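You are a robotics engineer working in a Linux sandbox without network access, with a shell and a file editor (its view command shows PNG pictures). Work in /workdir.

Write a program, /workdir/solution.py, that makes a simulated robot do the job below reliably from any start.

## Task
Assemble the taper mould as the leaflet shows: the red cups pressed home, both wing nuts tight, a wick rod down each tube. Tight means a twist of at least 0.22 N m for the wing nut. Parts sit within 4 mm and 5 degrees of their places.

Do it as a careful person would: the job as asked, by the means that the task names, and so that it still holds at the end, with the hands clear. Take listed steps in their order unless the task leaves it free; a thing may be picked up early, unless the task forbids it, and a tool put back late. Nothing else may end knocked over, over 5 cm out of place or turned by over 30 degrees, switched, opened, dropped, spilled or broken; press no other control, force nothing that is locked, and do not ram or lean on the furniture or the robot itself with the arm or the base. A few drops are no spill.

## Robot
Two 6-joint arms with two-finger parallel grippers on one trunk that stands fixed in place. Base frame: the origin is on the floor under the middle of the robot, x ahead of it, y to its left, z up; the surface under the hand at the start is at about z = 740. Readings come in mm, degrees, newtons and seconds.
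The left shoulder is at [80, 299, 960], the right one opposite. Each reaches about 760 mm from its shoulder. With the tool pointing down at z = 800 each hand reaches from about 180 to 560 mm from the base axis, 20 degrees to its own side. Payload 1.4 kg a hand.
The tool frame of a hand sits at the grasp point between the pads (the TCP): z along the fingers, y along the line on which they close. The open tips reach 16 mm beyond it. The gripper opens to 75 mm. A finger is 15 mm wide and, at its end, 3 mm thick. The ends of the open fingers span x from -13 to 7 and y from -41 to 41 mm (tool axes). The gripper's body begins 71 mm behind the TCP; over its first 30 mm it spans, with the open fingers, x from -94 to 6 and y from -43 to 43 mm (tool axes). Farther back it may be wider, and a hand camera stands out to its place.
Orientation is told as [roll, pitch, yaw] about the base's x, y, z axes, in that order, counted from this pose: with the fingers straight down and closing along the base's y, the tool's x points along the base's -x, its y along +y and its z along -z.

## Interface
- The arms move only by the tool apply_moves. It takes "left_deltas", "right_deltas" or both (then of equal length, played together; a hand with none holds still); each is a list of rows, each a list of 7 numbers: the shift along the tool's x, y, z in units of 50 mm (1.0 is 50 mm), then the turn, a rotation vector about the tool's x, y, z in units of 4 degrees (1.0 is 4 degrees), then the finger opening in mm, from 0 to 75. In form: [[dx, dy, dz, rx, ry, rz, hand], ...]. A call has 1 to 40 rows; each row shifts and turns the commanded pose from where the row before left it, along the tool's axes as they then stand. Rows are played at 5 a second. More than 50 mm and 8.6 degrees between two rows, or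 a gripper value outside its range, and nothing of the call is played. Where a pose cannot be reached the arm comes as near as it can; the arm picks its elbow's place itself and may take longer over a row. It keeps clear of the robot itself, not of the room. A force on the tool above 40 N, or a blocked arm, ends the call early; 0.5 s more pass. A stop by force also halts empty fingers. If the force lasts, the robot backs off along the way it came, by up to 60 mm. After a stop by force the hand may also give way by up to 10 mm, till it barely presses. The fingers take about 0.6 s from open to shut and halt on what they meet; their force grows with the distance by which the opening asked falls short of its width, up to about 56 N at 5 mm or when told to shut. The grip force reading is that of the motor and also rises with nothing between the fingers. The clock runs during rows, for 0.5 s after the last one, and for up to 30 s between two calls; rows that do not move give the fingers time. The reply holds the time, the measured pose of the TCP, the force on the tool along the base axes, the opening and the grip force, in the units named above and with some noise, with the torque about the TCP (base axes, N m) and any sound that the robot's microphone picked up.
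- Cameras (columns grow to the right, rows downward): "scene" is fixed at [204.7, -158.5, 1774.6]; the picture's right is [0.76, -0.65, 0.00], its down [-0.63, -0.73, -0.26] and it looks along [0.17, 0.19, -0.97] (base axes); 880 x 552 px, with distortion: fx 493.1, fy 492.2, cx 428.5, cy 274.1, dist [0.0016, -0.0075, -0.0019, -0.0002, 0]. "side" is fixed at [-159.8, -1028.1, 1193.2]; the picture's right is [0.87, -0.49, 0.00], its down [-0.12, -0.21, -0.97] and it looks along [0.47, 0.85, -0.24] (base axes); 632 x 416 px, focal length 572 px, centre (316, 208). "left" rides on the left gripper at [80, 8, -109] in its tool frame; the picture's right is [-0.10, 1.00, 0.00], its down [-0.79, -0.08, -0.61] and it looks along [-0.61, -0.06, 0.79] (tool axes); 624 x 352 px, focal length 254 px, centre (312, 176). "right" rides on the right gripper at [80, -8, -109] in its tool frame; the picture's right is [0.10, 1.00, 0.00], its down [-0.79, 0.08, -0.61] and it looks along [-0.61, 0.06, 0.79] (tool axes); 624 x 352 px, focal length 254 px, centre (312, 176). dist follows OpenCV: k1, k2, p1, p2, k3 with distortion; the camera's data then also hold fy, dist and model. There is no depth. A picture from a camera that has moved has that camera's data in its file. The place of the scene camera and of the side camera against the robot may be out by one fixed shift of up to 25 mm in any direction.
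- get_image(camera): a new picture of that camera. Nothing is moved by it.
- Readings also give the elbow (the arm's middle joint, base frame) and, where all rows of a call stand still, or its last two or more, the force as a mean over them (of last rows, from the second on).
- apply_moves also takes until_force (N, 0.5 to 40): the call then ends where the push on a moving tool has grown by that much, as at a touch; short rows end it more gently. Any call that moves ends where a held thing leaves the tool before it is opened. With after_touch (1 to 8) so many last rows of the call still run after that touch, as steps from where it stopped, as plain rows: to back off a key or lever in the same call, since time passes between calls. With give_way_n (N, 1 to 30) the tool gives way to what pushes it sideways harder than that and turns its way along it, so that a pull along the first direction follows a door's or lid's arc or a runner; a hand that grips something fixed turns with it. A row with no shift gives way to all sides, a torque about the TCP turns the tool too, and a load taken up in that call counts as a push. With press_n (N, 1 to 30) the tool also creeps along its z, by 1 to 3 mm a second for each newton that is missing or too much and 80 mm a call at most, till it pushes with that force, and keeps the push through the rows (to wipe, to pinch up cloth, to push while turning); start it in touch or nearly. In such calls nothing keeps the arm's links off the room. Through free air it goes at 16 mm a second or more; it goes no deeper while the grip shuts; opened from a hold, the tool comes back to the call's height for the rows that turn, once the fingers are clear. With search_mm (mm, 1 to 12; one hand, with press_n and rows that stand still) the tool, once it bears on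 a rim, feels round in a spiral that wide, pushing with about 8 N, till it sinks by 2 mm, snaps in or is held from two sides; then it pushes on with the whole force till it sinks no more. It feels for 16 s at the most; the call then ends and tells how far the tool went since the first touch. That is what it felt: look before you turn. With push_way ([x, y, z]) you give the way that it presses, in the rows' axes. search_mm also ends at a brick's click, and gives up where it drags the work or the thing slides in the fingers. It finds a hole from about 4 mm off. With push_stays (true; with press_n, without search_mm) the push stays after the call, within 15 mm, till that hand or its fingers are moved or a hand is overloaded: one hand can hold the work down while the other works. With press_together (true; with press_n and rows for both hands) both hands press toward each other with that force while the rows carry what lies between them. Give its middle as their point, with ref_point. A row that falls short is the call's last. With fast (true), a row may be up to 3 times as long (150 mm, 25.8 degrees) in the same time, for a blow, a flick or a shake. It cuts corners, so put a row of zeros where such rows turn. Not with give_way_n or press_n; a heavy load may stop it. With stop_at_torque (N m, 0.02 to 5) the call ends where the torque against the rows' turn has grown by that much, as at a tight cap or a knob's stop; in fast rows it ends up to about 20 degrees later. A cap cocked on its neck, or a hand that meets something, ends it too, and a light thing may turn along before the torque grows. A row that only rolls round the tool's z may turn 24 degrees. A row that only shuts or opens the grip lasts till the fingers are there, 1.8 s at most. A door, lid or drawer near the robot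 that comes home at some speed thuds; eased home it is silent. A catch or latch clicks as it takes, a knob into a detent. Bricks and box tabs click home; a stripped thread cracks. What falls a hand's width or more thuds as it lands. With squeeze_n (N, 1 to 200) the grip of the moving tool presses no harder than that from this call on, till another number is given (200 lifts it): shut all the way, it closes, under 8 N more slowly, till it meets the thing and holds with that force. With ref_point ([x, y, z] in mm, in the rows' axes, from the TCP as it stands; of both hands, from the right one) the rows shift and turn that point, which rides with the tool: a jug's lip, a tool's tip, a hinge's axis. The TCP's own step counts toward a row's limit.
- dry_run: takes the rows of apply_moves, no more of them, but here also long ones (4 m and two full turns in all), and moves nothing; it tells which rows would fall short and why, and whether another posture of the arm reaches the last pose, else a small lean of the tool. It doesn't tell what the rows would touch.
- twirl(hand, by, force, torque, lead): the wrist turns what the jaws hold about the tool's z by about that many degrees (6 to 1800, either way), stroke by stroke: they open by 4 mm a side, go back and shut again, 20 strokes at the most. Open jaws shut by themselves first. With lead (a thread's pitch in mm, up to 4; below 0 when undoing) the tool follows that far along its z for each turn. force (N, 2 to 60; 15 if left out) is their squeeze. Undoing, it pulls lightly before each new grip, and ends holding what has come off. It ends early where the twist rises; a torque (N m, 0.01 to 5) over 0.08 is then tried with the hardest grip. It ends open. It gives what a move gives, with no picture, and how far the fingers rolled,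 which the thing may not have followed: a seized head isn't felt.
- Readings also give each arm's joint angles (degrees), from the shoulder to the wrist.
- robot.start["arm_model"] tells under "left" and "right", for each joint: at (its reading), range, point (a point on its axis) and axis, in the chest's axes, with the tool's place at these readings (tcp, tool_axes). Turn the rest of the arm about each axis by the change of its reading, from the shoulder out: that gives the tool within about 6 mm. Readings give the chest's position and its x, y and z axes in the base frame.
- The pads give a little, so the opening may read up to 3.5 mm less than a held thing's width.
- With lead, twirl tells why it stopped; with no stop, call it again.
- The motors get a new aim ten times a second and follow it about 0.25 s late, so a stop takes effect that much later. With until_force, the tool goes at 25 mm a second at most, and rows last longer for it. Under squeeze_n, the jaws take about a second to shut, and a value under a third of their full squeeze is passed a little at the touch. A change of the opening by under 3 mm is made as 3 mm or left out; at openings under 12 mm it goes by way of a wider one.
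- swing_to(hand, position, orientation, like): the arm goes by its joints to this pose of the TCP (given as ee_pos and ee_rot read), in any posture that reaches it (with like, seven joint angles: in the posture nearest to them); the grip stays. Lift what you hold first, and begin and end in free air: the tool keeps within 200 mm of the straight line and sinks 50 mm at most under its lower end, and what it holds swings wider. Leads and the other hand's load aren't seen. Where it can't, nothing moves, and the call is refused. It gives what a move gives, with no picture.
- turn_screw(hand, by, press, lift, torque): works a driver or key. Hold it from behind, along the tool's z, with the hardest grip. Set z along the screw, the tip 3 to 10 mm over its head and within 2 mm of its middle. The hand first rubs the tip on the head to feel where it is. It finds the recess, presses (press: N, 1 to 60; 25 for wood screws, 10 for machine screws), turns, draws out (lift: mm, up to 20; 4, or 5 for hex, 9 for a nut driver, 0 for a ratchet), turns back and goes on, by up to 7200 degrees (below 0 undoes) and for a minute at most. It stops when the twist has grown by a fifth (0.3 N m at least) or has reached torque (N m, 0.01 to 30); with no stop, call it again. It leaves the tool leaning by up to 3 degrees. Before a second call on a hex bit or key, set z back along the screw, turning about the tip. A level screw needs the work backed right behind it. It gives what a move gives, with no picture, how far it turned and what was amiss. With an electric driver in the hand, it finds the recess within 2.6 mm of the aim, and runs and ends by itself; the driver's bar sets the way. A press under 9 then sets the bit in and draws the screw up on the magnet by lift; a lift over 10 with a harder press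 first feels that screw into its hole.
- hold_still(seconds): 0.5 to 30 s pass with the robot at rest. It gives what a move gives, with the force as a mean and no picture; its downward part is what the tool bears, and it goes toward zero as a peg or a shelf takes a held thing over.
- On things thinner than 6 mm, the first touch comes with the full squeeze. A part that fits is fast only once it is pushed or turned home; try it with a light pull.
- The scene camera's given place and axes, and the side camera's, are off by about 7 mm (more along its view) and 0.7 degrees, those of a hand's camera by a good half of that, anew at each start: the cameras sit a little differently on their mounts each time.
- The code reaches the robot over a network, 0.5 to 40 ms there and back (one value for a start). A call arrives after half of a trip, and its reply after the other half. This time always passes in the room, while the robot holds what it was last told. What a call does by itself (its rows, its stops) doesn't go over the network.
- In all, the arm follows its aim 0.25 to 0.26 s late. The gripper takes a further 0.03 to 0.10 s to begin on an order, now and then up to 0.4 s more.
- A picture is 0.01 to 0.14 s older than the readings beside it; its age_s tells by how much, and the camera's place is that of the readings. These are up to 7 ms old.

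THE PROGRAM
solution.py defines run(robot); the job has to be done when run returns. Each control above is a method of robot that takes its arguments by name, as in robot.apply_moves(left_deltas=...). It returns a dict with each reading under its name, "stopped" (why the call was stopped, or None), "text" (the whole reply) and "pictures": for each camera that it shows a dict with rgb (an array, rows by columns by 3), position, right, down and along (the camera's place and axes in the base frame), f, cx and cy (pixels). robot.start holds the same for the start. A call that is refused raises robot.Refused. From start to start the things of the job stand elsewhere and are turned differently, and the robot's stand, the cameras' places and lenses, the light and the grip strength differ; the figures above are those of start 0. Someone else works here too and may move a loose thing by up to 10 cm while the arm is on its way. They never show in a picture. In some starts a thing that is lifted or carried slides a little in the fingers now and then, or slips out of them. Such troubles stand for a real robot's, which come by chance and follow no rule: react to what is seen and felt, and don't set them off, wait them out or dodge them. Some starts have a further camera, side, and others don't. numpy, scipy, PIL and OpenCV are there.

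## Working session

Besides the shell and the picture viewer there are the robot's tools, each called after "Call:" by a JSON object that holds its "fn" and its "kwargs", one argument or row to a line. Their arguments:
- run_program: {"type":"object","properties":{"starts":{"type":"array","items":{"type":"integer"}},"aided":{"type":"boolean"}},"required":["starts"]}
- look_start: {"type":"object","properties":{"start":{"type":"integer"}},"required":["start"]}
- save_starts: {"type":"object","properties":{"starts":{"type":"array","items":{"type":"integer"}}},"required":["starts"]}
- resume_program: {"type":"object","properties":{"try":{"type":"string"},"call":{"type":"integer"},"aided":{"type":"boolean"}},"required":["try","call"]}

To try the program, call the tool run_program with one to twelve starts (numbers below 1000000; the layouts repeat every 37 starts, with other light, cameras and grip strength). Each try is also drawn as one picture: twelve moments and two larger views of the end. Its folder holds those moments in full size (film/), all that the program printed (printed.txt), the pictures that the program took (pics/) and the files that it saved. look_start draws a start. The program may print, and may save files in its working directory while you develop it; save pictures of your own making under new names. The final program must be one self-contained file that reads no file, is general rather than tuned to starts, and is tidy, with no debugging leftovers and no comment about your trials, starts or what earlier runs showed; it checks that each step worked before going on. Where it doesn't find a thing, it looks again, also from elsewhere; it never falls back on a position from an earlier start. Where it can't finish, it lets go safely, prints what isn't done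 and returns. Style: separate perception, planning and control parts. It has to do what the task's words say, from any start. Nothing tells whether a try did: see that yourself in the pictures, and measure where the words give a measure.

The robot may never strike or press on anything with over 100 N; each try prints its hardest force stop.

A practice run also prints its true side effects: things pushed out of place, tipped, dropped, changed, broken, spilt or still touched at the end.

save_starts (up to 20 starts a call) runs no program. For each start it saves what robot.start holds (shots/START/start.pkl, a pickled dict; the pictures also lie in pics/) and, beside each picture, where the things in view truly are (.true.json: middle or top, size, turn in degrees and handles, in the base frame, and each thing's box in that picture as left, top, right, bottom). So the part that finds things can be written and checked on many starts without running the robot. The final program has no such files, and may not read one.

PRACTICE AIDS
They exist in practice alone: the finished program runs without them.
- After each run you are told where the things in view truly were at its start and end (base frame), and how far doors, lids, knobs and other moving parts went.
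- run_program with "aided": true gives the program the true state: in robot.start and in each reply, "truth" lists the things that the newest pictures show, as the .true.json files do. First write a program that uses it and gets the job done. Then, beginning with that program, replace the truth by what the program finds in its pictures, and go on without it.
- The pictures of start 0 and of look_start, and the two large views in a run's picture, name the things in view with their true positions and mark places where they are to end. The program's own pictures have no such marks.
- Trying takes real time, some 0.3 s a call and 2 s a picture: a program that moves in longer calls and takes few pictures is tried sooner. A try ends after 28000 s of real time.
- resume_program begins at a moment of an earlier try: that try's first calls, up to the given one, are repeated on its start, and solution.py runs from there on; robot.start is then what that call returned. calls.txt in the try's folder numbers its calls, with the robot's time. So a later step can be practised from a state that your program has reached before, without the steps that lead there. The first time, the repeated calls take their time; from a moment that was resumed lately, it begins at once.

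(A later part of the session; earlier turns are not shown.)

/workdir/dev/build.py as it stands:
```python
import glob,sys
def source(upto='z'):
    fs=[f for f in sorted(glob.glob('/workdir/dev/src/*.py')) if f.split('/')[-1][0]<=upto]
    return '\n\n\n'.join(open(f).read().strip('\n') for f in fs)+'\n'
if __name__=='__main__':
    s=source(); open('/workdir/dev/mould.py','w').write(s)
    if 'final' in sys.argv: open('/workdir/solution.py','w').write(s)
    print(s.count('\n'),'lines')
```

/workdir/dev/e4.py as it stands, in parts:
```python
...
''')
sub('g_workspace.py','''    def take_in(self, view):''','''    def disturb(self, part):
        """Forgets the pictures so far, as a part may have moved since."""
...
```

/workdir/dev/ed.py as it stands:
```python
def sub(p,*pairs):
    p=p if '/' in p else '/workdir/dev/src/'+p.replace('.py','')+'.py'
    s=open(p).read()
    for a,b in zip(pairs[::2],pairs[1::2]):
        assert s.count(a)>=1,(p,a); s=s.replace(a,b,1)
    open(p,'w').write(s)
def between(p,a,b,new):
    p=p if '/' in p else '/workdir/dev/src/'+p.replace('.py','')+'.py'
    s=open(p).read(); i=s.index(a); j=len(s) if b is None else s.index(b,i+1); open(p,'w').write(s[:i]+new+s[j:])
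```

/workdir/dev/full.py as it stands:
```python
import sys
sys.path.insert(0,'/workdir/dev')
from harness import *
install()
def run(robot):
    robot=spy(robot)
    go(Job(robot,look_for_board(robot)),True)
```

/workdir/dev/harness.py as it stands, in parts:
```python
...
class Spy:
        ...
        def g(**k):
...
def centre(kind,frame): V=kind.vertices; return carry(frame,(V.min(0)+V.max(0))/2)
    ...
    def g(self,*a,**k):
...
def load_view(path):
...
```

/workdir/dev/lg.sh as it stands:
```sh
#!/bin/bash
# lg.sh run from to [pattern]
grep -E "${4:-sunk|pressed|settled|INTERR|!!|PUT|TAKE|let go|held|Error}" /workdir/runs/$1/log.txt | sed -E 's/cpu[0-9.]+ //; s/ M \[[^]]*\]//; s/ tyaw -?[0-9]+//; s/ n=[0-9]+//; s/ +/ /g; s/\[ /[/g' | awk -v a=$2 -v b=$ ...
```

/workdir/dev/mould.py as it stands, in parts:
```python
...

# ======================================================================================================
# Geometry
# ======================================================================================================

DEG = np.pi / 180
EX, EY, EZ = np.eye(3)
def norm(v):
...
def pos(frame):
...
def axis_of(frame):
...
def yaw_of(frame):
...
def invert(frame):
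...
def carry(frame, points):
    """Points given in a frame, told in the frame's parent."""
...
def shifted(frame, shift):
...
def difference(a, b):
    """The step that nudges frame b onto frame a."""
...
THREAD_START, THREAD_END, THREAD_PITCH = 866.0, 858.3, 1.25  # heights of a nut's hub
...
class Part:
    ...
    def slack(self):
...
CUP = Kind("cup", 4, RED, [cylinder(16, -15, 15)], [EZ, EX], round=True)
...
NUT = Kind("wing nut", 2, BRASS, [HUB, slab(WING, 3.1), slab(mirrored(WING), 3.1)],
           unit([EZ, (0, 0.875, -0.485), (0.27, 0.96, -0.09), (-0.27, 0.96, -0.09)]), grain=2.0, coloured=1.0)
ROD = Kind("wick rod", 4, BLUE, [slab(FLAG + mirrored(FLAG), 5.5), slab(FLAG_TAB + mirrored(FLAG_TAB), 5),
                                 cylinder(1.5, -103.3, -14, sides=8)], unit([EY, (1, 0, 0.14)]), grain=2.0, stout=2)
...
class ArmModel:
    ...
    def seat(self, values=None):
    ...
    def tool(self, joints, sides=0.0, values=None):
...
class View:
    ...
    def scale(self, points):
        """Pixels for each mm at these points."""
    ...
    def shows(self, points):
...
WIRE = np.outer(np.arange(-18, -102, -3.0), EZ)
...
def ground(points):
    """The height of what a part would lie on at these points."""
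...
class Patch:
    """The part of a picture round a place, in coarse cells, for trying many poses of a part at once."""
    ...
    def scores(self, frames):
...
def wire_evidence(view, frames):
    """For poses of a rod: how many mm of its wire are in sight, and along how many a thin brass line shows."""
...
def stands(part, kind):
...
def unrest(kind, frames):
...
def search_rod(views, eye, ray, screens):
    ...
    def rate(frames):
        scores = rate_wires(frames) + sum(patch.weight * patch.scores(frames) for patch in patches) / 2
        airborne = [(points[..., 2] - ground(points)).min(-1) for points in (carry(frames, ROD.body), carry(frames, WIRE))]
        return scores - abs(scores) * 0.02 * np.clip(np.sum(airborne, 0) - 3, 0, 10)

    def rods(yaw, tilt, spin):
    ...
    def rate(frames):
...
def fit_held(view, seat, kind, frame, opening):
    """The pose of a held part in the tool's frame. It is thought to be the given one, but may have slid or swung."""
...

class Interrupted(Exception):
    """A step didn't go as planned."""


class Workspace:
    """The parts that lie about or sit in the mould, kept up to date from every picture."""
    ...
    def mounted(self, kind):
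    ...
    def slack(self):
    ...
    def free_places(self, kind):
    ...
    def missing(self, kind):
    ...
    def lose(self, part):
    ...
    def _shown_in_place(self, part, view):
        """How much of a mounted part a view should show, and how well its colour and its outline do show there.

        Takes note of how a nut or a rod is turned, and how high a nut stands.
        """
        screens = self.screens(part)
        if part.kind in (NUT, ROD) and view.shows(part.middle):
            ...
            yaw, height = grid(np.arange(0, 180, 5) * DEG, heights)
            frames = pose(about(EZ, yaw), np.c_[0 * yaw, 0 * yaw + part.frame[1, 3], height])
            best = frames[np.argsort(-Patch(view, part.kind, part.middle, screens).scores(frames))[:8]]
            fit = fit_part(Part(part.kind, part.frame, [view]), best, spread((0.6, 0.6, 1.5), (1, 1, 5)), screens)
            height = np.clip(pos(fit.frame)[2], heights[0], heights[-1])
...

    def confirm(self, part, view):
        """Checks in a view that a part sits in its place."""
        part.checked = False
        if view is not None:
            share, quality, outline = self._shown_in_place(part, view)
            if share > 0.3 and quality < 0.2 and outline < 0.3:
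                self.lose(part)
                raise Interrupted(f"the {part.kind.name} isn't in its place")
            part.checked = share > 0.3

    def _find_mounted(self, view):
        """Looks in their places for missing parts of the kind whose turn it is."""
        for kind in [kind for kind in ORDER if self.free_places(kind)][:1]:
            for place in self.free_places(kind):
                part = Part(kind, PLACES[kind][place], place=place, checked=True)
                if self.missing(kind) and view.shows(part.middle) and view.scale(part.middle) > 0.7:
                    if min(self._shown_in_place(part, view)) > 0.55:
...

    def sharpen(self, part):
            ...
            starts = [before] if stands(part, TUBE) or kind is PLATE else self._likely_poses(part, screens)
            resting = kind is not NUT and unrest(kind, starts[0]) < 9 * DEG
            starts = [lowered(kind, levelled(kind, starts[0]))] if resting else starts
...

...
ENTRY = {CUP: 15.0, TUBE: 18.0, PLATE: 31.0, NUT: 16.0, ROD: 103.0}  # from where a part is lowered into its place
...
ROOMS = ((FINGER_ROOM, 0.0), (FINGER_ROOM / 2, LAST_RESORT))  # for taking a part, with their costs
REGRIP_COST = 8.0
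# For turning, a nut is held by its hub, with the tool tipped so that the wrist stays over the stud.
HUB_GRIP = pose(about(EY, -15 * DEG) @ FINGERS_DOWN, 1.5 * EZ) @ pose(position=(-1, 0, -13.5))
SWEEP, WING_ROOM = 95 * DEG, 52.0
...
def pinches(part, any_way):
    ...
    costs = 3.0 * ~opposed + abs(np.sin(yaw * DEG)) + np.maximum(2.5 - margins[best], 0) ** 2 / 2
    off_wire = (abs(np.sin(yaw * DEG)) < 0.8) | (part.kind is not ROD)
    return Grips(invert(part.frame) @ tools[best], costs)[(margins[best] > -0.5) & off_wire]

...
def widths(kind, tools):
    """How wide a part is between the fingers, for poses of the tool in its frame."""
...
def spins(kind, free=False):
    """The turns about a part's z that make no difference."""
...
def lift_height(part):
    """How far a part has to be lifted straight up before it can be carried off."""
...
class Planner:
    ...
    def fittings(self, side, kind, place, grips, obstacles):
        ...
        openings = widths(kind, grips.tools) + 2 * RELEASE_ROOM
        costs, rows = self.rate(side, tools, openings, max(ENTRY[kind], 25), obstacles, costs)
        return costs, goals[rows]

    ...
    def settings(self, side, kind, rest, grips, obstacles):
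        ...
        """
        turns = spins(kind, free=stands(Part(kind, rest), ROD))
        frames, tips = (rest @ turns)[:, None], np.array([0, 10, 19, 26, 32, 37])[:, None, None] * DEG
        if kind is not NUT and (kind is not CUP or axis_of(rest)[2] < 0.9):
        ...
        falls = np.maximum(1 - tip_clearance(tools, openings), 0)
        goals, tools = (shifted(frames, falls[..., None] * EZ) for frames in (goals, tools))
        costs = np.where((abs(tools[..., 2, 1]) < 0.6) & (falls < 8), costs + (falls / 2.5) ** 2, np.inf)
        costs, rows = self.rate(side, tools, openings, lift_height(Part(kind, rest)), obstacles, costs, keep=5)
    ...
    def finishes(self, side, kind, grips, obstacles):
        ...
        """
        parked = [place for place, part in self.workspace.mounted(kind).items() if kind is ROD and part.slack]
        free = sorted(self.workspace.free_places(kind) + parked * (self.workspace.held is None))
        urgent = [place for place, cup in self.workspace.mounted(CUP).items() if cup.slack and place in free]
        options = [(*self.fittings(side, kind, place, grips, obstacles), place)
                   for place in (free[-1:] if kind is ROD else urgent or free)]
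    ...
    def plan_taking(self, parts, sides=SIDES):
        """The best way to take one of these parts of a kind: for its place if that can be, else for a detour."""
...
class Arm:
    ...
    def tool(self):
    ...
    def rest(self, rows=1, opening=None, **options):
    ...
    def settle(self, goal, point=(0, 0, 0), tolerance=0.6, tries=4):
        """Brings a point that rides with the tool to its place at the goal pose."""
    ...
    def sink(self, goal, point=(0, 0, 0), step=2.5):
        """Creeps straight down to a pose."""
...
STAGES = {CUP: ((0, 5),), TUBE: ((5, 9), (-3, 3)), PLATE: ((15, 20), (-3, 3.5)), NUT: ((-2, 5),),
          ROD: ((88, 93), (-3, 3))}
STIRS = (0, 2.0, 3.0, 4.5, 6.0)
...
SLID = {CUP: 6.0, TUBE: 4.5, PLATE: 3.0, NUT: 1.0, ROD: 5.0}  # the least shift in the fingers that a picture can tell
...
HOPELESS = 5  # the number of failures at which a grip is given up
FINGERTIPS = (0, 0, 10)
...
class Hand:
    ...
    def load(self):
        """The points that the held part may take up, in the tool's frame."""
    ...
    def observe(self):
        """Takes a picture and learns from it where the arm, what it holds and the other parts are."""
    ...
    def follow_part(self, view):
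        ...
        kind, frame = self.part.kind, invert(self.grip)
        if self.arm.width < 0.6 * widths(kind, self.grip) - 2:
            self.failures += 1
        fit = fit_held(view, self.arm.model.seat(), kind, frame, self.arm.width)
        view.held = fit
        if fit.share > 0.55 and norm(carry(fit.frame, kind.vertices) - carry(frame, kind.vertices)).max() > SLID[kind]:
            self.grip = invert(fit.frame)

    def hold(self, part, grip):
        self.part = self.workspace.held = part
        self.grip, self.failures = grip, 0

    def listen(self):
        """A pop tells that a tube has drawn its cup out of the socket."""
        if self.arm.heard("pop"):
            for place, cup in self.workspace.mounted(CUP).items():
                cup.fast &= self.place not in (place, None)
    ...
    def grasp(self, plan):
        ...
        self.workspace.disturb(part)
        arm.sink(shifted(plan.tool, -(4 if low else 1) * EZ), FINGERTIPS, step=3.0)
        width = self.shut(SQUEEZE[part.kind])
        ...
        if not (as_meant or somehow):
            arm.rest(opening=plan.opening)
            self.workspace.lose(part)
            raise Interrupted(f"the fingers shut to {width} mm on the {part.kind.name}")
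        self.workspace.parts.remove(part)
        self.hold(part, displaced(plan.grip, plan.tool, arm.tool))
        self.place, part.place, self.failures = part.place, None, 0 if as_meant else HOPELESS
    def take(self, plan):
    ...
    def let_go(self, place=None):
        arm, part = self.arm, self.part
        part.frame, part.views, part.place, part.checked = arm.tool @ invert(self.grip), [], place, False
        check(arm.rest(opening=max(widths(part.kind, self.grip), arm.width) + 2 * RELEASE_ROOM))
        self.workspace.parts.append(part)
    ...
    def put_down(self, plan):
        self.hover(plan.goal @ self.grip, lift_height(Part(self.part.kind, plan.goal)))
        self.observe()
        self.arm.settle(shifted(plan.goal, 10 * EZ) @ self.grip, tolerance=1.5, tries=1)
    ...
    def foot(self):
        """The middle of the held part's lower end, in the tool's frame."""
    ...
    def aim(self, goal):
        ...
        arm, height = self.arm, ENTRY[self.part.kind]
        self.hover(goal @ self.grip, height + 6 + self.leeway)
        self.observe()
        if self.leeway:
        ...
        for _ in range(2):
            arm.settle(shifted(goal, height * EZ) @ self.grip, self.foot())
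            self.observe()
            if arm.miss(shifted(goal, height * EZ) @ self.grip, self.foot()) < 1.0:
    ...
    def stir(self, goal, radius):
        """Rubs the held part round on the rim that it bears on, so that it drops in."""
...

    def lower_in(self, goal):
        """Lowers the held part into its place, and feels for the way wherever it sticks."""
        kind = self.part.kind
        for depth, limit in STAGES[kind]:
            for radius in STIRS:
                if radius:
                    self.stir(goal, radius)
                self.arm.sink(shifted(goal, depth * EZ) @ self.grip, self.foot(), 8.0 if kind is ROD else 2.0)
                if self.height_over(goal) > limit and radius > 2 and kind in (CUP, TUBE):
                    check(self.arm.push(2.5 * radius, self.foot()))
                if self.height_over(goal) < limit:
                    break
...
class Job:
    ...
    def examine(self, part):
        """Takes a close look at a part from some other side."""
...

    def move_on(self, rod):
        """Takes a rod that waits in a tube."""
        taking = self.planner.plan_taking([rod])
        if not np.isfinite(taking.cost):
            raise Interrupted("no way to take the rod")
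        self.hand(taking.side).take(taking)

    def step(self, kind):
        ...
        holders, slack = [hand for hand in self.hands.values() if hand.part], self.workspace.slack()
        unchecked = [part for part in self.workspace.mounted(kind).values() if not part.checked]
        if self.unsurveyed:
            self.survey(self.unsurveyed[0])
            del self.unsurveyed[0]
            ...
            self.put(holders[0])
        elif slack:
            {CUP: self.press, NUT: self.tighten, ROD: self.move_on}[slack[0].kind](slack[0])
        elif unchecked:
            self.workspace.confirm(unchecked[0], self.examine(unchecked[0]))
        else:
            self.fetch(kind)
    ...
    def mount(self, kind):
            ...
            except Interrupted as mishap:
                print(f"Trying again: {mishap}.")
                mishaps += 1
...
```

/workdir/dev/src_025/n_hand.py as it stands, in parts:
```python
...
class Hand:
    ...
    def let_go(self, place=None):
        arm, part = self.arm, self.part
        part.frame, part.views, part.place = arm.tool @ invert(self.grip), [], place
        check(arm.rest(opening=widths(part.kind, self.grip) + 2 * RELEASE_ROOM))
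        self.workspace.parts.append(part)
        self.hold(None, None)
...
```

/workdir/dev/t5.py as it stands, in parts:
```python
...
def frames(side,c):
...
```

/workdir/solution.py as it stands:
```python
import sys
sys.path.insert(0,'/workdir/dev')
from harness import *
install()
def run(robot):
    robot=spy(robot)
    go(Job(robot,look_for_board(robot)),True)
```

View /workdir/tmp/a.png

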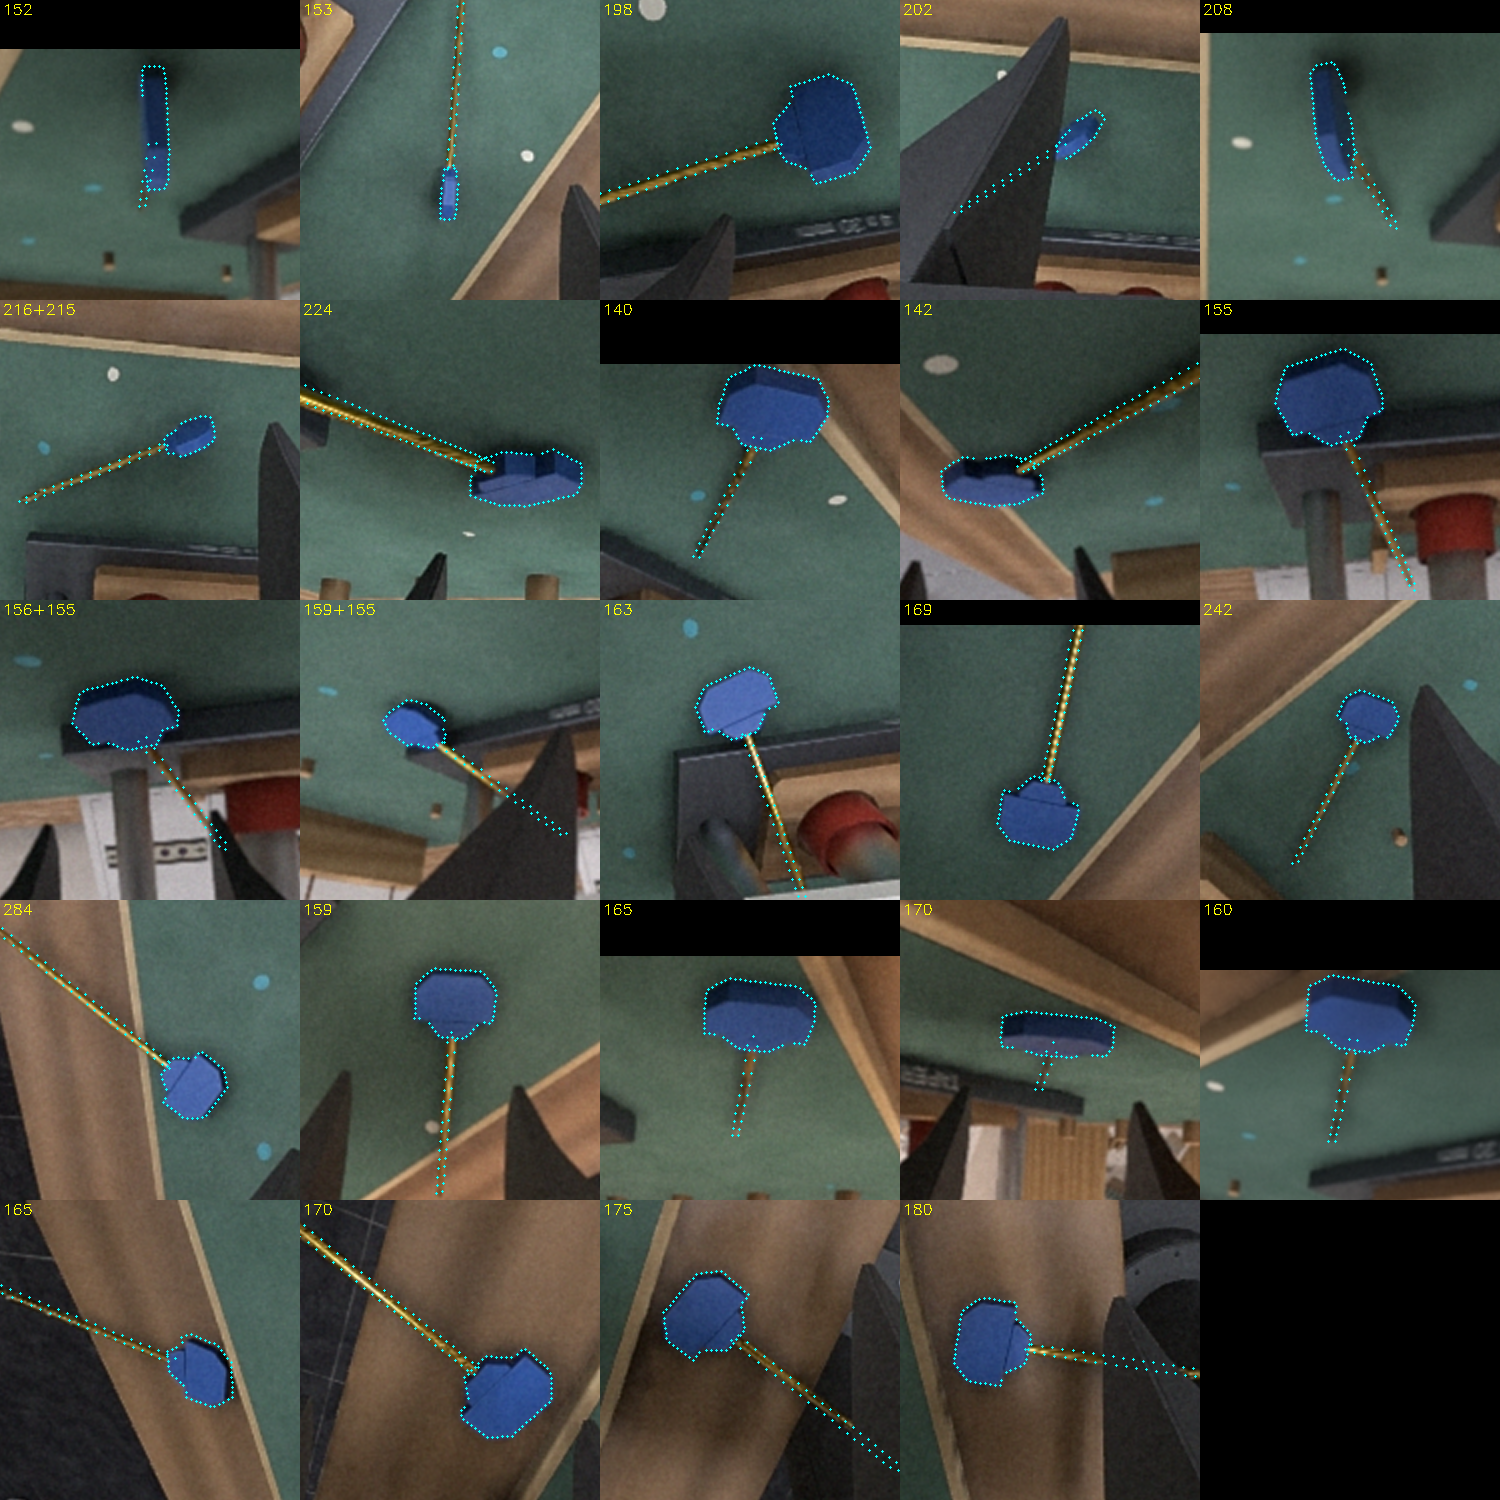

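```bash
cd /workdir/dev; python3 - <<'EOF'
from ed import *
sub('g_workspace',
"""            resting = kind is not NUT and unrest(kind, starts[0]) < 9 * DEG""",
"""            resting = unrest(kind, starts[0]) < {NUT: 0, ROD: 3.5}.get(kind, 9) * DEG""",
"""            best = frames[np.argsort(-Patch(view, part.kind, part.middle, screens).scores(frames))[:8]]
""","""            best = frames[np.argsort(-Patch(view, part.kind, part.middle, screens).scores(frames))[:12]]
""",
"""                if self.missing(kind) and view.shows(part.middle) and view.scale(part.middle) > 0.7:""",
"""                if (self.missing(kind) or kind is ROD) and view.shows(part.middle) and view.scale(part.middle) > 0.7:""",
"""class Interrupted(Exception):""",
"""SEATED = {NUT: 0.6, ROD: 0.6}  # the share of its outline that such a part shows at least when it sits right
MOST_ROD_TURN = 3.5 * DEG


class Interrupted(Exception):""")
between('g_workspace','    def confirm(','    def _find_mounted','''    def confirm(self, part, view):
        """Checks in a view that a part sits in its place, and that the flag of a rod stands crosswise."""
        part.checked = False
        share, quality, outline = (0, 0, 0) if view is None else self._shown_in_place(part, view)
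        if share > 0.3:
            if quality < 0.2 and outline < 0.3:
                self.lose(part)
                raise Interrupted(f"the {part.kind.name} isn't in its place")
            turned = part.kind is ROD and part.fast and abs(np.sin(yaw_of(part.frame))) > np.sin(MOST_ROD_TURN)
            part.checked = outline >= SEATED.get(part.kind, 0) and not turned
            part.doubts = 0 if part.checked else part.doubts + 1

''')
sub('g_workspace','''# ======================================================================================================


SEATED''','''# ======================================================================================================

SEATED''')
sub('p_job',
"""    def move_on(self, rod):
        \"\"\"Takes a rod that waits in a tube.\"\"\"
        taking = self.planner.plan_taking([rod])
        if not np.isfinite(taking.cost):
            raise Interrupted("no way to take the rod")
""","""    def take_out(self, part):
        \"\"\"Takes a rod that only waits in a tube, or a part that sits awry.\"\"\"
        part.fast = False
        taking = self.planner.plan_taking([part])
        if not np.isfinite(taking.cost):
            raise Interrupted(f"no way to take the {part.kind.name} out")
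""",
"""        unchecked = [part for part in self.workspace.mounted(kind).values() if not part.checked]
""","""        unchecked = [part for part in self.workspace.mounted(kind).values() if not part.checked]
        awry = [part for part in unchecked if part.doubts > 1 and not (kind is NUT and part.fast)]
""",
"""        elif slack:
            {CUP: self.press, NUT: self.tighten, ROD: self.move_on}[slack[0].kind](slack[0])
        elif unchecked:
            self.workspace.confirm(unchecked[0], self.examine(unchecked[0]))
""","""        elif awry:
            self.take_out(awry[0])
        elif unchecked:
            self.workspace.confirm(unchecked[0], self.examine(unchecked[0]))
        elif slack:
            {CUP: self.press, NUT: self.tighten, ROD: self.take_out}[slack[0].kind](slack[0])
""")
sub('i_plans',
"""REGRIP_COST = 8.0
""","""REGRIP_COST = 8.0
ROD_FALL = 6.0  # how far a rod may drop into its tube when it is let go
""",
"""        costs, rows = self.rate(side, tools, openings, max(ENTRY[kind], 25), obstacles, costs)
""","""        tools = shifted(tools, ROD_FALL * (kind is ROD) * EZ)
        costs, rows = self.rate(side, tools, openings, max(ENTRY[kind], 25), obstacles, costs)
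""",
"""        turns = spins(kind, free=stands(Part(kind, rest), ROD))
        frames, tips""","""        in_tube = stands(Part(kind, rest), ROD)
        turns = spins(kind, free=in_tube)
        frames, tips""",
"""        goals, tools = (shifted(frames, falls[..., None] * EZ) for frames in (goals, tools))
""","""        goals, tools = shifted(goals, falls[..., None] * EZ), shifted(tools, (falls + ROD_FALL * in_tube)[..., None] * EZ)
""",
"""    off_wire = (abs(np.sin(yaw * DEG)) < 0.8) | (part.kind is not ROD)""",
"""    off_wire = (abs(closing @ axis_of(part.frame)) < 0.8) | (part.kind is not ROD)""",
"""        parked = [place for place, part in self.workspace.mounted(kind).items() if kind is ROD and part.slack]
        free = sorted(self.workspace.free_places(kind) + parked * (self.workspace.held is None))
""","""        parked = [place for place, part in self.workspace.mounted(kind).items()
                  if part.slack and (kind is ROD or part.doubts)]
        free = sorted(self.workspace.free_places(kind) + parked * (self.workspace.held is None))
""")
sub('n_hand',
"""ROD: ((88, 93), (-3, 3))}""","""ROD: ((88, 93), (-3, 9))}""",
"""        if self.arm.width < 0.6 * widths(kind, self.grip) - 2:
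            self.failures += 1
        fit = fit_held(view, self.arm.model.seat(), kind, frame, self.arm.width)
        view.held = fit
        if fit.share > 0.55 and norm(carry(fit.frame, kind.vertices) - carry(frame, kind.vertices)).max() > SLID[kind]:
            self.grip = invert(fit.frame)
""","""        if self.arm.width < 0.6 * widths(kind, self.grip) - 2:
            self.failures += 1
        fit = fit_held(view, self.arm.model.seat(), kind, frame, self.arm.width)
        view.held = fit
        if fit.share > 0.55 and norm(carry(fit.frame, kind.vertices) - carry(frame, kind.vertices)).max() > SLID[kind]:
            self.grip = invert(fit.frame)

    def watch(self):
        \"\"\"Looks, and gives up the move under way if the held part has shifted too much for its plan.\"\"\"
        grip, failures = self.grip, self.failures
        self.observe()
        change = difference(self.grip, grip)
        if norm(change[:3]) > 8 + self.leeway or norm(change[3:]) > 8 * DEG or failures < HOPELESS <= self.failures:
            raise Interrupted(f"the {self.part.kind.name} has shifted in the fingers")
""",
"""        arm.sink(shifted(plan.tool, -(4 if low else 1) * EZ), FINGERTIPS, step=3.0)""",
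"""        arm.sink(shifted(plan.tool, -(4 if low else 0 if stands(part, ROD) else 1) * EZ), FINGERTIPS, step=3.0)""",
"""            arm.rest(opening=plan.opening)
            self.workspace.lose(part)
""","""            arm.rest(opening=plan.opening)
            part.checked = False
            if part.place is None:
                self.workspace.lose(part)
""",
"""        part.frame, part.views, part.place, part.checked = arm.tool @ invert(self.grip), [], place, False
""","""        part.frame, part.views, part.place = arm.tool @ invert(self.grip), [], place
        part.checked, part.doubts = False, 0
""",
"""lift_height(Part(self.part.kind, plan.goal)))
        self.observe()""","""lift_height(Part(self.part.kind, plan.goal)))
        self.watch()""",
"""height + 6 + self.leeway)
        self.observe()""","""height + 6 + self.leeway)
        self.watch()""",
"""@ self.grip, self.foot())
            self.observe()""","""@ self.grip, self.foot())
            self.watch()""")
EOF
python3 build.py; cat > t46.py <<'EOF'
"""held rods and rods in place, in saved views"""
from harness import *
import glob
H=[];Y=[]
for run in sys.argv[1:]:
    for f in sorted(glob.glob(f'/workdir/runs/{run}/views/*.pkl'))[100:330]:
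        w=pickle.load(open(f,'rb'))
        if w.hold and w.hold[0] is ROD:
            w=load_view(f); fr=invert(w.hold[1]); fit=fit_held(w,w.seat,ROD,fr,w.width); c=copy.copy(w); c.camera=w.seat; c.free=np.ones_like(w.free)
            s,fo=wire_evidence(c,fit.frame); g=w.tool@fit.frame; g0=w.tool@fr; T=[t for t in w.truth if t[0] is ROD and norm(t[1]-centre(ROD,g0))<30]
            e=lambda g: norm((centre(ROD,g)-T[0][1])) if T else -1
            H.append((run[2:3]+run[9:],f[-7:-4],fit.share,s,fo,norm(carry(fit.frame,ROD.vertices)-carry(fr,ROD.vertices)).max(),e(g0),e(g),pos(g0)[2]))
        elif not w.hold and any(k is ROD and pl is not None for k,_,pl in w.parts):
            w=load_view(f); W=Workspace(np.eye(4),None); W.parts=[Part(k,fr,place=pl) for k,fr,pl in w.parts]
            for p in W.parts:
                if p.kind is ROD and p.place is not None and w.shows(p.middle) and w.scale(p.middle)>1.0:
                    T=[t for t in w.truth if t[0] is ROD and norm(t[1]-centre(ROD,p.frame))<6]
                    if T:
                        r=W._shown_in_place(p,w)
                        if r[0]>.3: Y.append((*r,(yaw_of(p.frame)/DEG-T[0][2]+90)%180-90,w.scale(p.middle)))
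A=np.array([h[2:] for h in H]); print('held',len(A)); ok=(A[:,4]>=0)&(A[:,4]<5)
for i,n in enumerate('share sought found move e0 e1'.split()): print(n,np.percentile(A[ok,i],[0,5,25,50,75,95,100]).round(2).tolist())
for h in H:
    if h[5]>5 or h[4]<.3*h[3] or h[2]<.4: print(h[0],h[1],' '.join('%.1f'%x for x in h[2:]),end=' | ')
Y=np.array(Y); print('\nplaced',len(Y),'outline',np.percentile(Y[:,2],[0,2,5,25,50]).round(2).tolist()); g=Y[:,2]>=.6
print('yaw err',np.percentile(abs(Y[g,3]),[50,75,90,95,99,100]).round(1).tolist(),'>3.5:',(abs(Y[g,3])>3.5).mean(),'unclear',1-g.mean())
EOF
OMP_NUM_THREADS=1 python3 t46.py 026_start112 026_start113 026_start114 026_start116 026_start118 026_start124 026_start144 026_start136
```

```text
2803 lines
held 238
share [0.1, 0.15, 0.52, 0.71, 0.78, 0.83, 0.97]
sought [4.14, 8.16, 56.91, 70.23, 71.63, 73.01, 76.69]
found [0.0, 0.0, 3.66, 48.59, 68.66, 72.57, 76.68]
move [0.1, 0.48, 0.79, 1.27, 1.77, 2.44, 3.6]
e0 [0.25, 0.51, 1.06, 1.58, 2.82, 4.33, 4.97]
e1 [0.13, 0.52, 1.03, 1.54, 2.44, 3.9, 5.03]
6112 132 0.2 64.7 0.4 1.4 0.9 1.1 874.2 | 6112 135 0.2 72.3 0.1 0.6 0.5 0.6 873.9 | 6112 138 0.2 72.1 0.0 0.8 1.8 1.7 873.7 | 6112 146 0.1 73.2 0.1 0.7 2.1 2.3 875.1 | 6112 154 0.2 71.7 0.0 1.0 2.5 2.7 874.5 | 6112 164 0.8 16.6 2.6 2.2 0.7 1.2 976.0 | 6112 165 0.7 16.6 3.5 2.1 0.5 1.2 975.5 | 6112 167 0.7 16.6 1.0 2.0 1.0 0.5 875.9 | 6113 180 0.1 72.1 0.3 0.6 1.2 1.5 873.9 | 6113 188 0.3 65.2 0.1 0.7 0.8 0.4 874.3 | 6113 196 0.4 57.5 0.2 0.8 0.5 0.1 874.3 | 6113 219 0.1 5.6 0.5 1.8 -1.0 -1.0 767.6 | 6113 220 0.1 7.1 0.4 1.6 -1.0 -1.0 797.7 | 6113 225 0.6 7.5 0.2 1.5 -1.0 -1.0 757.1 | 6113 226 0.6 6.2 0.0 2.9 -1.0 -1.0 977.7 | 6113 227 0.7 6.0 0.0 3.2 -1.0 -1.0 976.6 | 6113 228 0.6 6.3 0.0 3.0 -1.0 -1.0 875.5 | 6114 172 0.1 75.3 0.0 1.1 0.6 0.6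 873.7 | 6114 194 0.8 6.5 0.0 0.7 1.3 0.7 976.6 | 6114 195 0.8 6.8 0.0 0.8 0.5 0.9 975.7 | 6114 196 0.8 6.7 0.0 0.7 1.4 1.0 977.1 | 6114 197 0.8 5.8 0.6 2.2 0.9 1.4 876.2 | 6114 200 0.1 72.2 0.5 1.1 0.9 1.6 874.0 | 6114 256 0.2 8.0 0.1 0.6 -1.0 -1.0 755.8 | 6114 257 0.2 7.4 0.1 0.9 -1.0 -1.0 798.9 | 6114 263 0.7 13.2 1.1 2.0 0.3 0.8 981.6 | 6114 264 0.8 12.9 0.9 1.8 0.3 1.2 979.4 | 6114 265 0.8 13.1 2.0 2.1 0.7 1.5 977.1 | 6114 269 0.1 73.5 2.0 0.8 0.6 0.6 874.0 | 6114 273 0.1 73.5 0.2 0.4 1.3 1.3 873.4 | 6114 281 0.2 64.6 0.0 1.3 1.1 0.8 875.8 | 6114 289 0.1 72.1 0.4 0.4 1.4 1.5 874.3 | 6116 142 0.3 56.9 0.1 2.4 2.7 2.4 876.7 | 6116 154 0.3 49.9 0.4 3.0 2.8 0.9 876.9 | 6116 161 0.4 50.1 0.3 0.7 1.2 1.4 874.3 | 6116 168 0.2 64.8 0.7 1.5 2.0 1.4 873.5 | 6118 130 0.1 74.1 0.4 2.7 1.3 2.9 874.2 | 6118 137 0.2 71.5 1.6 0.9 1.0 0.7 874.1 | 6118 140 0.2 67.0 0.0 1.0 1.1 1.1 874.0 | 6118 144 0.3 66.7 0.0 1.8 0.8 1.4 874.6 | 6118 152 0.1 67.0 0.1 1.2 0.4 0.9 875.0 | 6118 159 0.2 71.7 0.2 1.1 1.8 1.7 876.9 | 6124 167 0.7 4.1 0.0 2.1 0.8 1.6 756.1 | 6124 168 0.7 4.5 0.0 1.2 3.4 2.9 790.2 | 6124 174 0.7 7.0 0.0 1.3 2.9 2.6 978.5 | 6124 175 0.8 7.2 0.0 1.6 1.4 1.5 979.3 | 6124 176 0.8 7.1 1.5 1.4 1.7 2.1 974.9 | 6124 177 0.7 6.5 0.7 0.6 2.1 2.1 876.2 | 6124 180 0.1 70.3 5.0 0.1 0.5 0.5 874.0 | 6124 183 0.1 70.3 0.0 0.5 1.1 1.0 873.8 | 6124 189 0.2 69.9 0.0 1.5 1.9 2.5 873.7 | 6124 197 0.3 66.2 0.1 2.1 2.0 3.1 876.3 | 6124 205 0.1 71.8 0.6 0.9 2.8 2.2 873.6 | 6144 142 0.2 64.8 0.6 1.3 1.4 0.9 876.8 | 6144 145 0.2 71.0 0.0 0.1 1.1 1.1 874.0 | 6144 148 0.2 71.0 0.0 0.7 2.1 2.1 875.6 | 6144 155 0.2 72.0 0.1 1.8 0.9 1.2 874.6 | 6144 163 0.2 72.4 0.3 2.0 2.5 3.4 876.4 | 6144 170 0.2 71.9 0.0 1.0 1.5 1.9 877.0 | 6136 132 0.3 57.4 0.3 1.5 1.5 1.5 876.2 | 6136 139 0.4 51.2 0.1 1.4 2.0 1.8 875.0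 | 6136 146 0.2 50.4 0.1 1.1 3.6 3.6 874.0 | 6136 154 0.3 41.9 0.2 1.7 2.0 0.7 875.1 | 
placed 114 outline [0.05, 0.35, 0.49, 0.73, 0.8]
yaw err [0.5, 0.9, 1.3, 2.0, 8.0, 8.9] >3.5: 0.01904761904761905 unclear 0.07894736842105265
```

```bash
cd /workdir/dev; python3 - <<'EOF'
from ed import *
sub('g_workspace',
"""SEATED = {NUT: 0.6, ROD: 0.6}  # the share of its outline that such a part shows at least when it sits right
""","""SEATED = 0.6  # the share of its outline that a rod or a nut shows at least when it sits right
""",
"""            part.checked = outline >= SEATED.get(part.kind, 0) and not turned
""","""            perched = part.kind is ROD or (part.kind is NUT and pos(part.frame)[2] > THREAD_START - 3)
            part.checked = not (turned or (perched and outline < SEATED))
""")
sub('p_job',"if part.doubts > 1 and not (kind is NUT and part.fast)]","if part.doubts > 1]")
sub('n_hand',"grip, failures = self.grip, self.failures","grip = self.grip"," or failures < HOPELESS <= self.failures:",":")
EOF
python3 build.py; W=170 ./lg.sh 026_start124 815 880 'INTERR|!!|PUT|TAKE|let go|confirm wick|LOSE|SEARCH|took|RIDD|sunk|settled' | sed -E 's/Trying again: //; s/; the commanded pose is now the measured one//' | grep -v "INTERR stopped"; grep -n "tyaw -10" ../runs/026_start124/log.txt | grep rod | head -3 | cut -c1-30
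```

```text
2804 lines
 815 1857 took tcp [-126. 90.4 766.2] sl 56 F [-1. -2. 2.7] w 28.9 g 17
 817 1858 PUT 3 cost inf [0. 78. 874.] slant 34
 817 1858 RIDDANCE cost 5.7 [-132.3 17.7 773.5] slant 45
 820 1863 settled [2. -1.9 -9.8] tcp [-127.2 18.9 783.4] sl 45 F [-0.7 -0.3 0.2] w 28.9 g 17
 821 1866 sunk [3.7 3.2 -6.7] tcp [-125.4 24. 774.1] sl 46 F [0.2 0.9 0.1] w 28.9 g 17
 822 1866 let go rod [-96.5 53.6 756.5] tilt 80 err [-0.5 -0.4 0.5] ttilt 90 tcp [-125.3 23.9 774. ] sl 46 F [-0.7 0.2 -0.5] w 40.0 g 0
 823 1868 TAKE right rod [-96.2 53.8 755.8] tilt 90 err [-0.2 -0.2 -0.2] ttilt 90 cost 17.3 slant 53 open 46
 830 1878 settled [2.1 1.2 -10.2] tcp [-132.6 15.2 773.5] sl 53 F [0. -0.5 1.4] w 45.9 g 0
 831 1879 !! stopped in row 3 (right hand): the force on the tool passed its limit at 40 N (the readings are from after the stop); the commanded pose is now the measured 
 833 1882 TAKE right rod [-96.5 53.7 756. ] tilt 90 err [-0.5 -0.3 -0. ] ttilt 90 cost 17.3 slant 53 open 46
 841 1892 settled [1.6 0.2 2.3] tcp [-132.7 13.2 786.3] sl 53 F [0.7 -0.1 -0.6] w 45.9 g 0
 842 1896 sunk [2.9 2.9 4.3] tcp [-131.3 15.8 768.2] sl 53 F [-0.1 0.5 0.8] w 45.9 g 0
 843 1898 took tcp [-129.9 14.9 768.4] sl 53 F [-0.4 0.9 0.6] w 29.2 g 17
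 845 1900 PUT 1w cost 45.6 [0. -26. 874.] slant 37
 851 1916 settled [0.1 0.1 2.3] tcp [-11.1 -19.4 983.9] sl 37 F [-0.3 0. 0.1] w 29.2 g 17
 856 1925 settled [-0.5 0.1 -2.2] tcp [-11.7 -19. 979.4] sl 37 F [0.2 -0.6 -0.4] w 29.2 g 16
 858 1927 sunk [-0.7 -0.4 -0.5] tcp [-11.9 -19.3 966.1] sl 37 F [-1.1 -0.3 -0.2] w 29.2 g 16
 859 1932 sunk [1.8 0.8 5.2] tcp [-10.7 -18.5 880.7] sl 38 F [0.4 -0.3 0.8] w 29.2 g 17
 861 1933 let go rod [0.9 -25. 829.9] tilt 1 err [0.9 1. 1.9] ttilt 0 tcp [-11.1 -18.1 880.6] sl 38 F [-0.5 -0.4 -0.4] w 40.2 g 0
 863 1934 confirm wick rod yaw 59 ev 0.93 0.97 0.87 rod [0. -26. 827.7] tilt 0 err [0. -0. -0.3] ttilt 0
 863 1934 TAKE right rod [0. -26. 827.7] tilt 0 err [0. -0. -0.3] ttilt 0 cost 3.2 slant 45 open 22
 865 1940 confirm wick rod yaw 58 ev 1.00 0.90 0.74 rod [0. -26. 827.7] tilt 0 err [0. -0. -0.3] ttilt 0
 868 1946 settled [-0.4 -0.6 -0.8] tcp [-4.1 -32.6 897.9] sl 45 F [-0.1 0.4 0.7] w 21.1 g 0
 869 1950 sunk [0.9 -0.8 2.5] tcp [-2.8 -32.8 884.1] sl 45 F [-0.2 1. 0.5] w 21.1 g 0
 870 1952 took tcp [-2.8 -32.7 884.1] sl 45 F [-1.1 -0.1 0.8] w 5.4 g 18
 872 1955 PUT 3 cost 1.9 [0. 78. 874.] slant 45
 878 1968 settled [0. 0.2 0.9] tcp [-7.8 78.8 988. ] sl 45 F [-0.2 0.4 -0.9] w 5.4 g 19
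 880 1970 sunk [0.4 -0.4 -4.1] tcp [-7. 78.7 968. ] sl 45 F [1. 0.9 0.4] w 5.4 g 18
802: 964 2132   let go rod [ -
804: 966 2134   confirm wick r
821: 967 2139    * 0 rod [  0.
```

```bash
cd /workdir/dev; awk '$1>=938 && $1<=966' ../runs/026_start124/log.txt | grep -E "TAKE|PUT|held|sunk|let go|confirm|stir" | sed -E 's/ +/ /g; s/cpu[0-9.]+//; s/m\[[^]]*\]//' | cut -c1-190; echo; n=$(grep "tyaw 175" ../runs/026_start144/log.txt | grep "confirm wick" | head -1 | awk '{print $1}'); awk -v n=$n '$1>=n-7 && $1<=n' ../runs/026_start144/log.txt | grep -E "TAKE|PUT|held|sunk|let go|confirm|stir" | sed -E 's/ +/ /g; s/cpu[0-9.]+//; s/m\[[^]]*\]//' | cut -c1-190
```

```text
 938 2079 confirm wick rod yaw 179 ev 1.00 0.97 0.86 rod [ 0. -26. 827.7] tilt 0 err [ 0. -1. -0.3] ttilt 0 tyaw 0
 938 2079 TAKE right rod [ 115.6 -319. 809.9] tilt 0 err [ 0.6 -0. -0.1] ttilt 1 tyaw -90 cost 3.6 slant 37 open 41
 946 2094 sunk [-0.4 0.5 0.5] tcp [ 110.8 -314.1 865. ] sl 37 F [-2.7 -0.3 -0.2] M [ 0 -3 -1] w 40.5 g 0
 948 2097 look201 r 10/24 s0   hf 21/29 s1 d[-1. -0.2 -0.6 0. -0. -0.2] held rod [ 114.5 -320. 809.6] tilt 0 err [-1.5 -0. -0.4] ttilt 1 tyaw -45 n=00000
 949 2099 PUT 0 cost 33.3  [ 0. -78. 874.] slant 37
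 951 2103 look202 r 87/97 s1   hf 17/27 s2 d[-1.3 -0.1 -0.7 0.1 -0.1 -0.3] held rod [ -1.1 -78.2 933.3] tilt 0 err [-2.1 -0.2 -0.7] ttilt 1 tyaw 0 n=00000
 956 2112 look203 r 88/99 s1   hf 18/29 s2 d[-1.2 -0.1 -0.7 0.1 0. -0.4] held rod [ -1.7 -78.1 928.6] tilt 0 err [-2.7 -0.1 -1.4] ttilt 1 tyaw 0 n=00000
 958 2114 look204 r 88/98 s2   hf 19/27 s2 d[-1.2 -0. -0.7 0.2 0. -0.4] held rod [ 0. -77.4 931.3] tilt 0 err [-2. -0.4 -0.7] ttilt 0 tyaw 0 n=00000
 959 2116 sunk [ 0.8 -2.1 -0. ] tcp [ -6.2 -79.6 970.4] sl 37 F [1. 0. 0.] M [-5 2 3] w 5.7 g 20
 960 2120 sunk [1.9 3.7 9.3] tcp [ -6.3 -75.9 888.6] sl 38 F [0. 0. 1.2] M [-4 5 2] w 5.7 g 20
 961 2129 stirred 2.0 -0.3 tcp [ -9.7 -78.6 882.2] sl 36 F [-0.4 0.7 0.9] M [ 1 -4 0] w 5.7 g 20
 962 2131 sunk [-1.8 -0.8 2.6] tcp [ -8.1 -78.9 882. ] sl 37 F [-1.5 -0.5 1.5] M [ 3 -2 1] w 5.7 g 19
 963 2131 look205 r 73/94 s5   hf 8/28 s0 d[-0. 0.3 -0.1 0.2 -0. -0. ] held rod [ -1.5 -78.8 827.3] tilt 0 err [-2.5 -0.8 -0.7] ttilt 0 tyaw 0 n=00000
 964 2132 let go rod [ -1.5 -78.8 827.3] tilt 0 err [-1.5 1.2 -0.7] ttilt 1 tyaw -10 tcp [ -5.4 -78.8 883.5] sl 38 F [-1.1 -0.7 1.9] M [-2 1 -1] w 15.7 g 0
 966 2134 confirm wick rod yaw 163 ev 1.00 0.70 0.55 rod [ 0. -78. 827.7] tilt 0 err [ 0. 2. -0.3] ttilt 0 tyaw -10

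 831 1870 look169 r 88/97 s1   hf 19/27 s0 d[-0.1 0.1 -0.2 0.3 0. -0. ] held rod [ -0.3 -78.1 930.8] tilt 0 err [ 0.7 -0.1 -1.2] ttilt 0 tyaw 180 n=00000
 832 1872 sunk [ 1.1 -0.5 0.9] tcp [ -5.2 -77.8 975.2] sl 38 F [0. 0.7 0.1] M [-1 0 2] w 5.5 g 22
 833 1877 sunk [2.1 2.9 6. ] tcp [ -5. -75.6 889.3] sl 38 F [0.5 0.2 0.9] M [-3 1 3] w 5.5 g 23
 834 1877 look170 r 61/77 s1   hf 14/27 s1 d[-0.8 0.2 -0.5 0.4 -0. -0.1] held rod [ 1.5 -75.3 830.7] tilt 1 err [ 1.5 -0.3 -0.3] ttilt 0 tyaw -180 n=00000
 835 1878 let go rod [ 1.5 -75.3 830.7] tilt 1 err [2.5 3.7 2.7] ttilt 0 tyaw 175 tcp [ -5.1 -76.1 889. ] sl 38 F [-0.7 -0.4 0.5] M [-1 2 1] w 15.5 g 0
 837 1879 confirm wick rod yaw 175 ev 1.00 0.95 0.91 rod [ 0. -78. 827.7] tilt 0 err [ 1. 1. -0.3] ttilt 0 tyaw 175
```

```bash
cd /workdir/dev; python3 - <<'EOF'
from ed import *
sub('n_hand',
"""        for depth, limit in STAGES[kind]:
            for radius in STIRS:
                if radius:
                    self.stir(goal, radius)
                self.arm.sink(shifted(goal, depth * EZ) @ self.grip, self.foot(), 8.0 if kind is ROD else 2.0)
""","""        for depth, limit in STAGES[kind]:
            if kind is ROD and depth < 0:
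                self.centre_flag(goal)
            for radius in STIRS:
                if radius:
                    self.stir(goal, radius)
                self.arm.sink(shifted(goal, depth * EZ) @ self.grip, self.foot(), 4.0 if kind is ROD else 2.0)
""",
"""    def lower_in(self, goal):""",
"""    def centre_flag(self, goal):
        \"\"\"Brings the held rod's flag right over its tube, since one that slides in off the middle turns.\"\"\"
        tool = shifted(goal, 11 * EZ) @ self.grip
        self.arm.sink(tool, self.foot(), 8.0)
        self.arm.settle(tool, FINGERTIPS, tolerance=1.0, tries=2)

    def lower_in(self, goal):""",
"ROD: ((88, 93), (-3, 9))}","ROD: ((88, 93), (-3, 3 + ROD_FALL))}")
EOF
python3 build.py; python3 undefined.py; awk 'length>120{print FILENAME": "FNR}' src/*.py; OMP_NUM_THREADS=1 timeout 500 python3 t42.py rod 12 2>&1 | tail -5 | cut -c1-200; cp full.py ../solution.py
```

```text
2812 lines
undefined []
unused ['_', 'grip_force']
src/f_parts.py: 266
src/i_plans.py: 304
13 [510 -20] [148  40] dir 13 tilt 82  FAIL 0s
7 [510  80] [-113  -10] dir 137 tilt 82  r37>45(3)#0 0s
35 [460 -20] [ -31 -170] dir 37 tilt 82  r45>45(23)s l22>60(11)#0 r15>15(1)#1 2s
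11 [410 -20] [154  64] dir -10 tilt 82  r17>17(18)s l30>53(3)#3 2s
wick rod bad 1 of 12
```

```bash
cd /workdir/dev; python3 - <<'EOF'
from ed import *
sub('f_parts',"""        airborne = [(points[..., 2] - ground(points)).min(-1) for points in (carry(frames, ROD.body), carry(frames, WIRE))]
        return scores - abs(scores) * 0.02 * np.clip(np.sum(airborne, 0) - 3, 0, 10)
""","""        ends = carry(frames, ROD.body), carry(frames, WIRE)
        airborne = sum((points[..., 2] - ground(points)).min(-1) for points in ends)
        return scores - abs(scores) * 0.02 * np.clip(airborne - 3, 0, 10)
""")
sub('i_plans',"""        goals, tools = shifted(goals, falls[..., None] * EZ), shifted(tools, (falls + ROD_FALL * in_tube)[..., None] * EZ)
""","""        goals = shifted(goals, falls[..., None] * EZ)
        tools = shifted(goals @ grips.tools, ROD_FALL * in_tube * EZ)
""")
EOF
python3 build.py; cp full.py ../solution.py
```

```text
2814 lines
```

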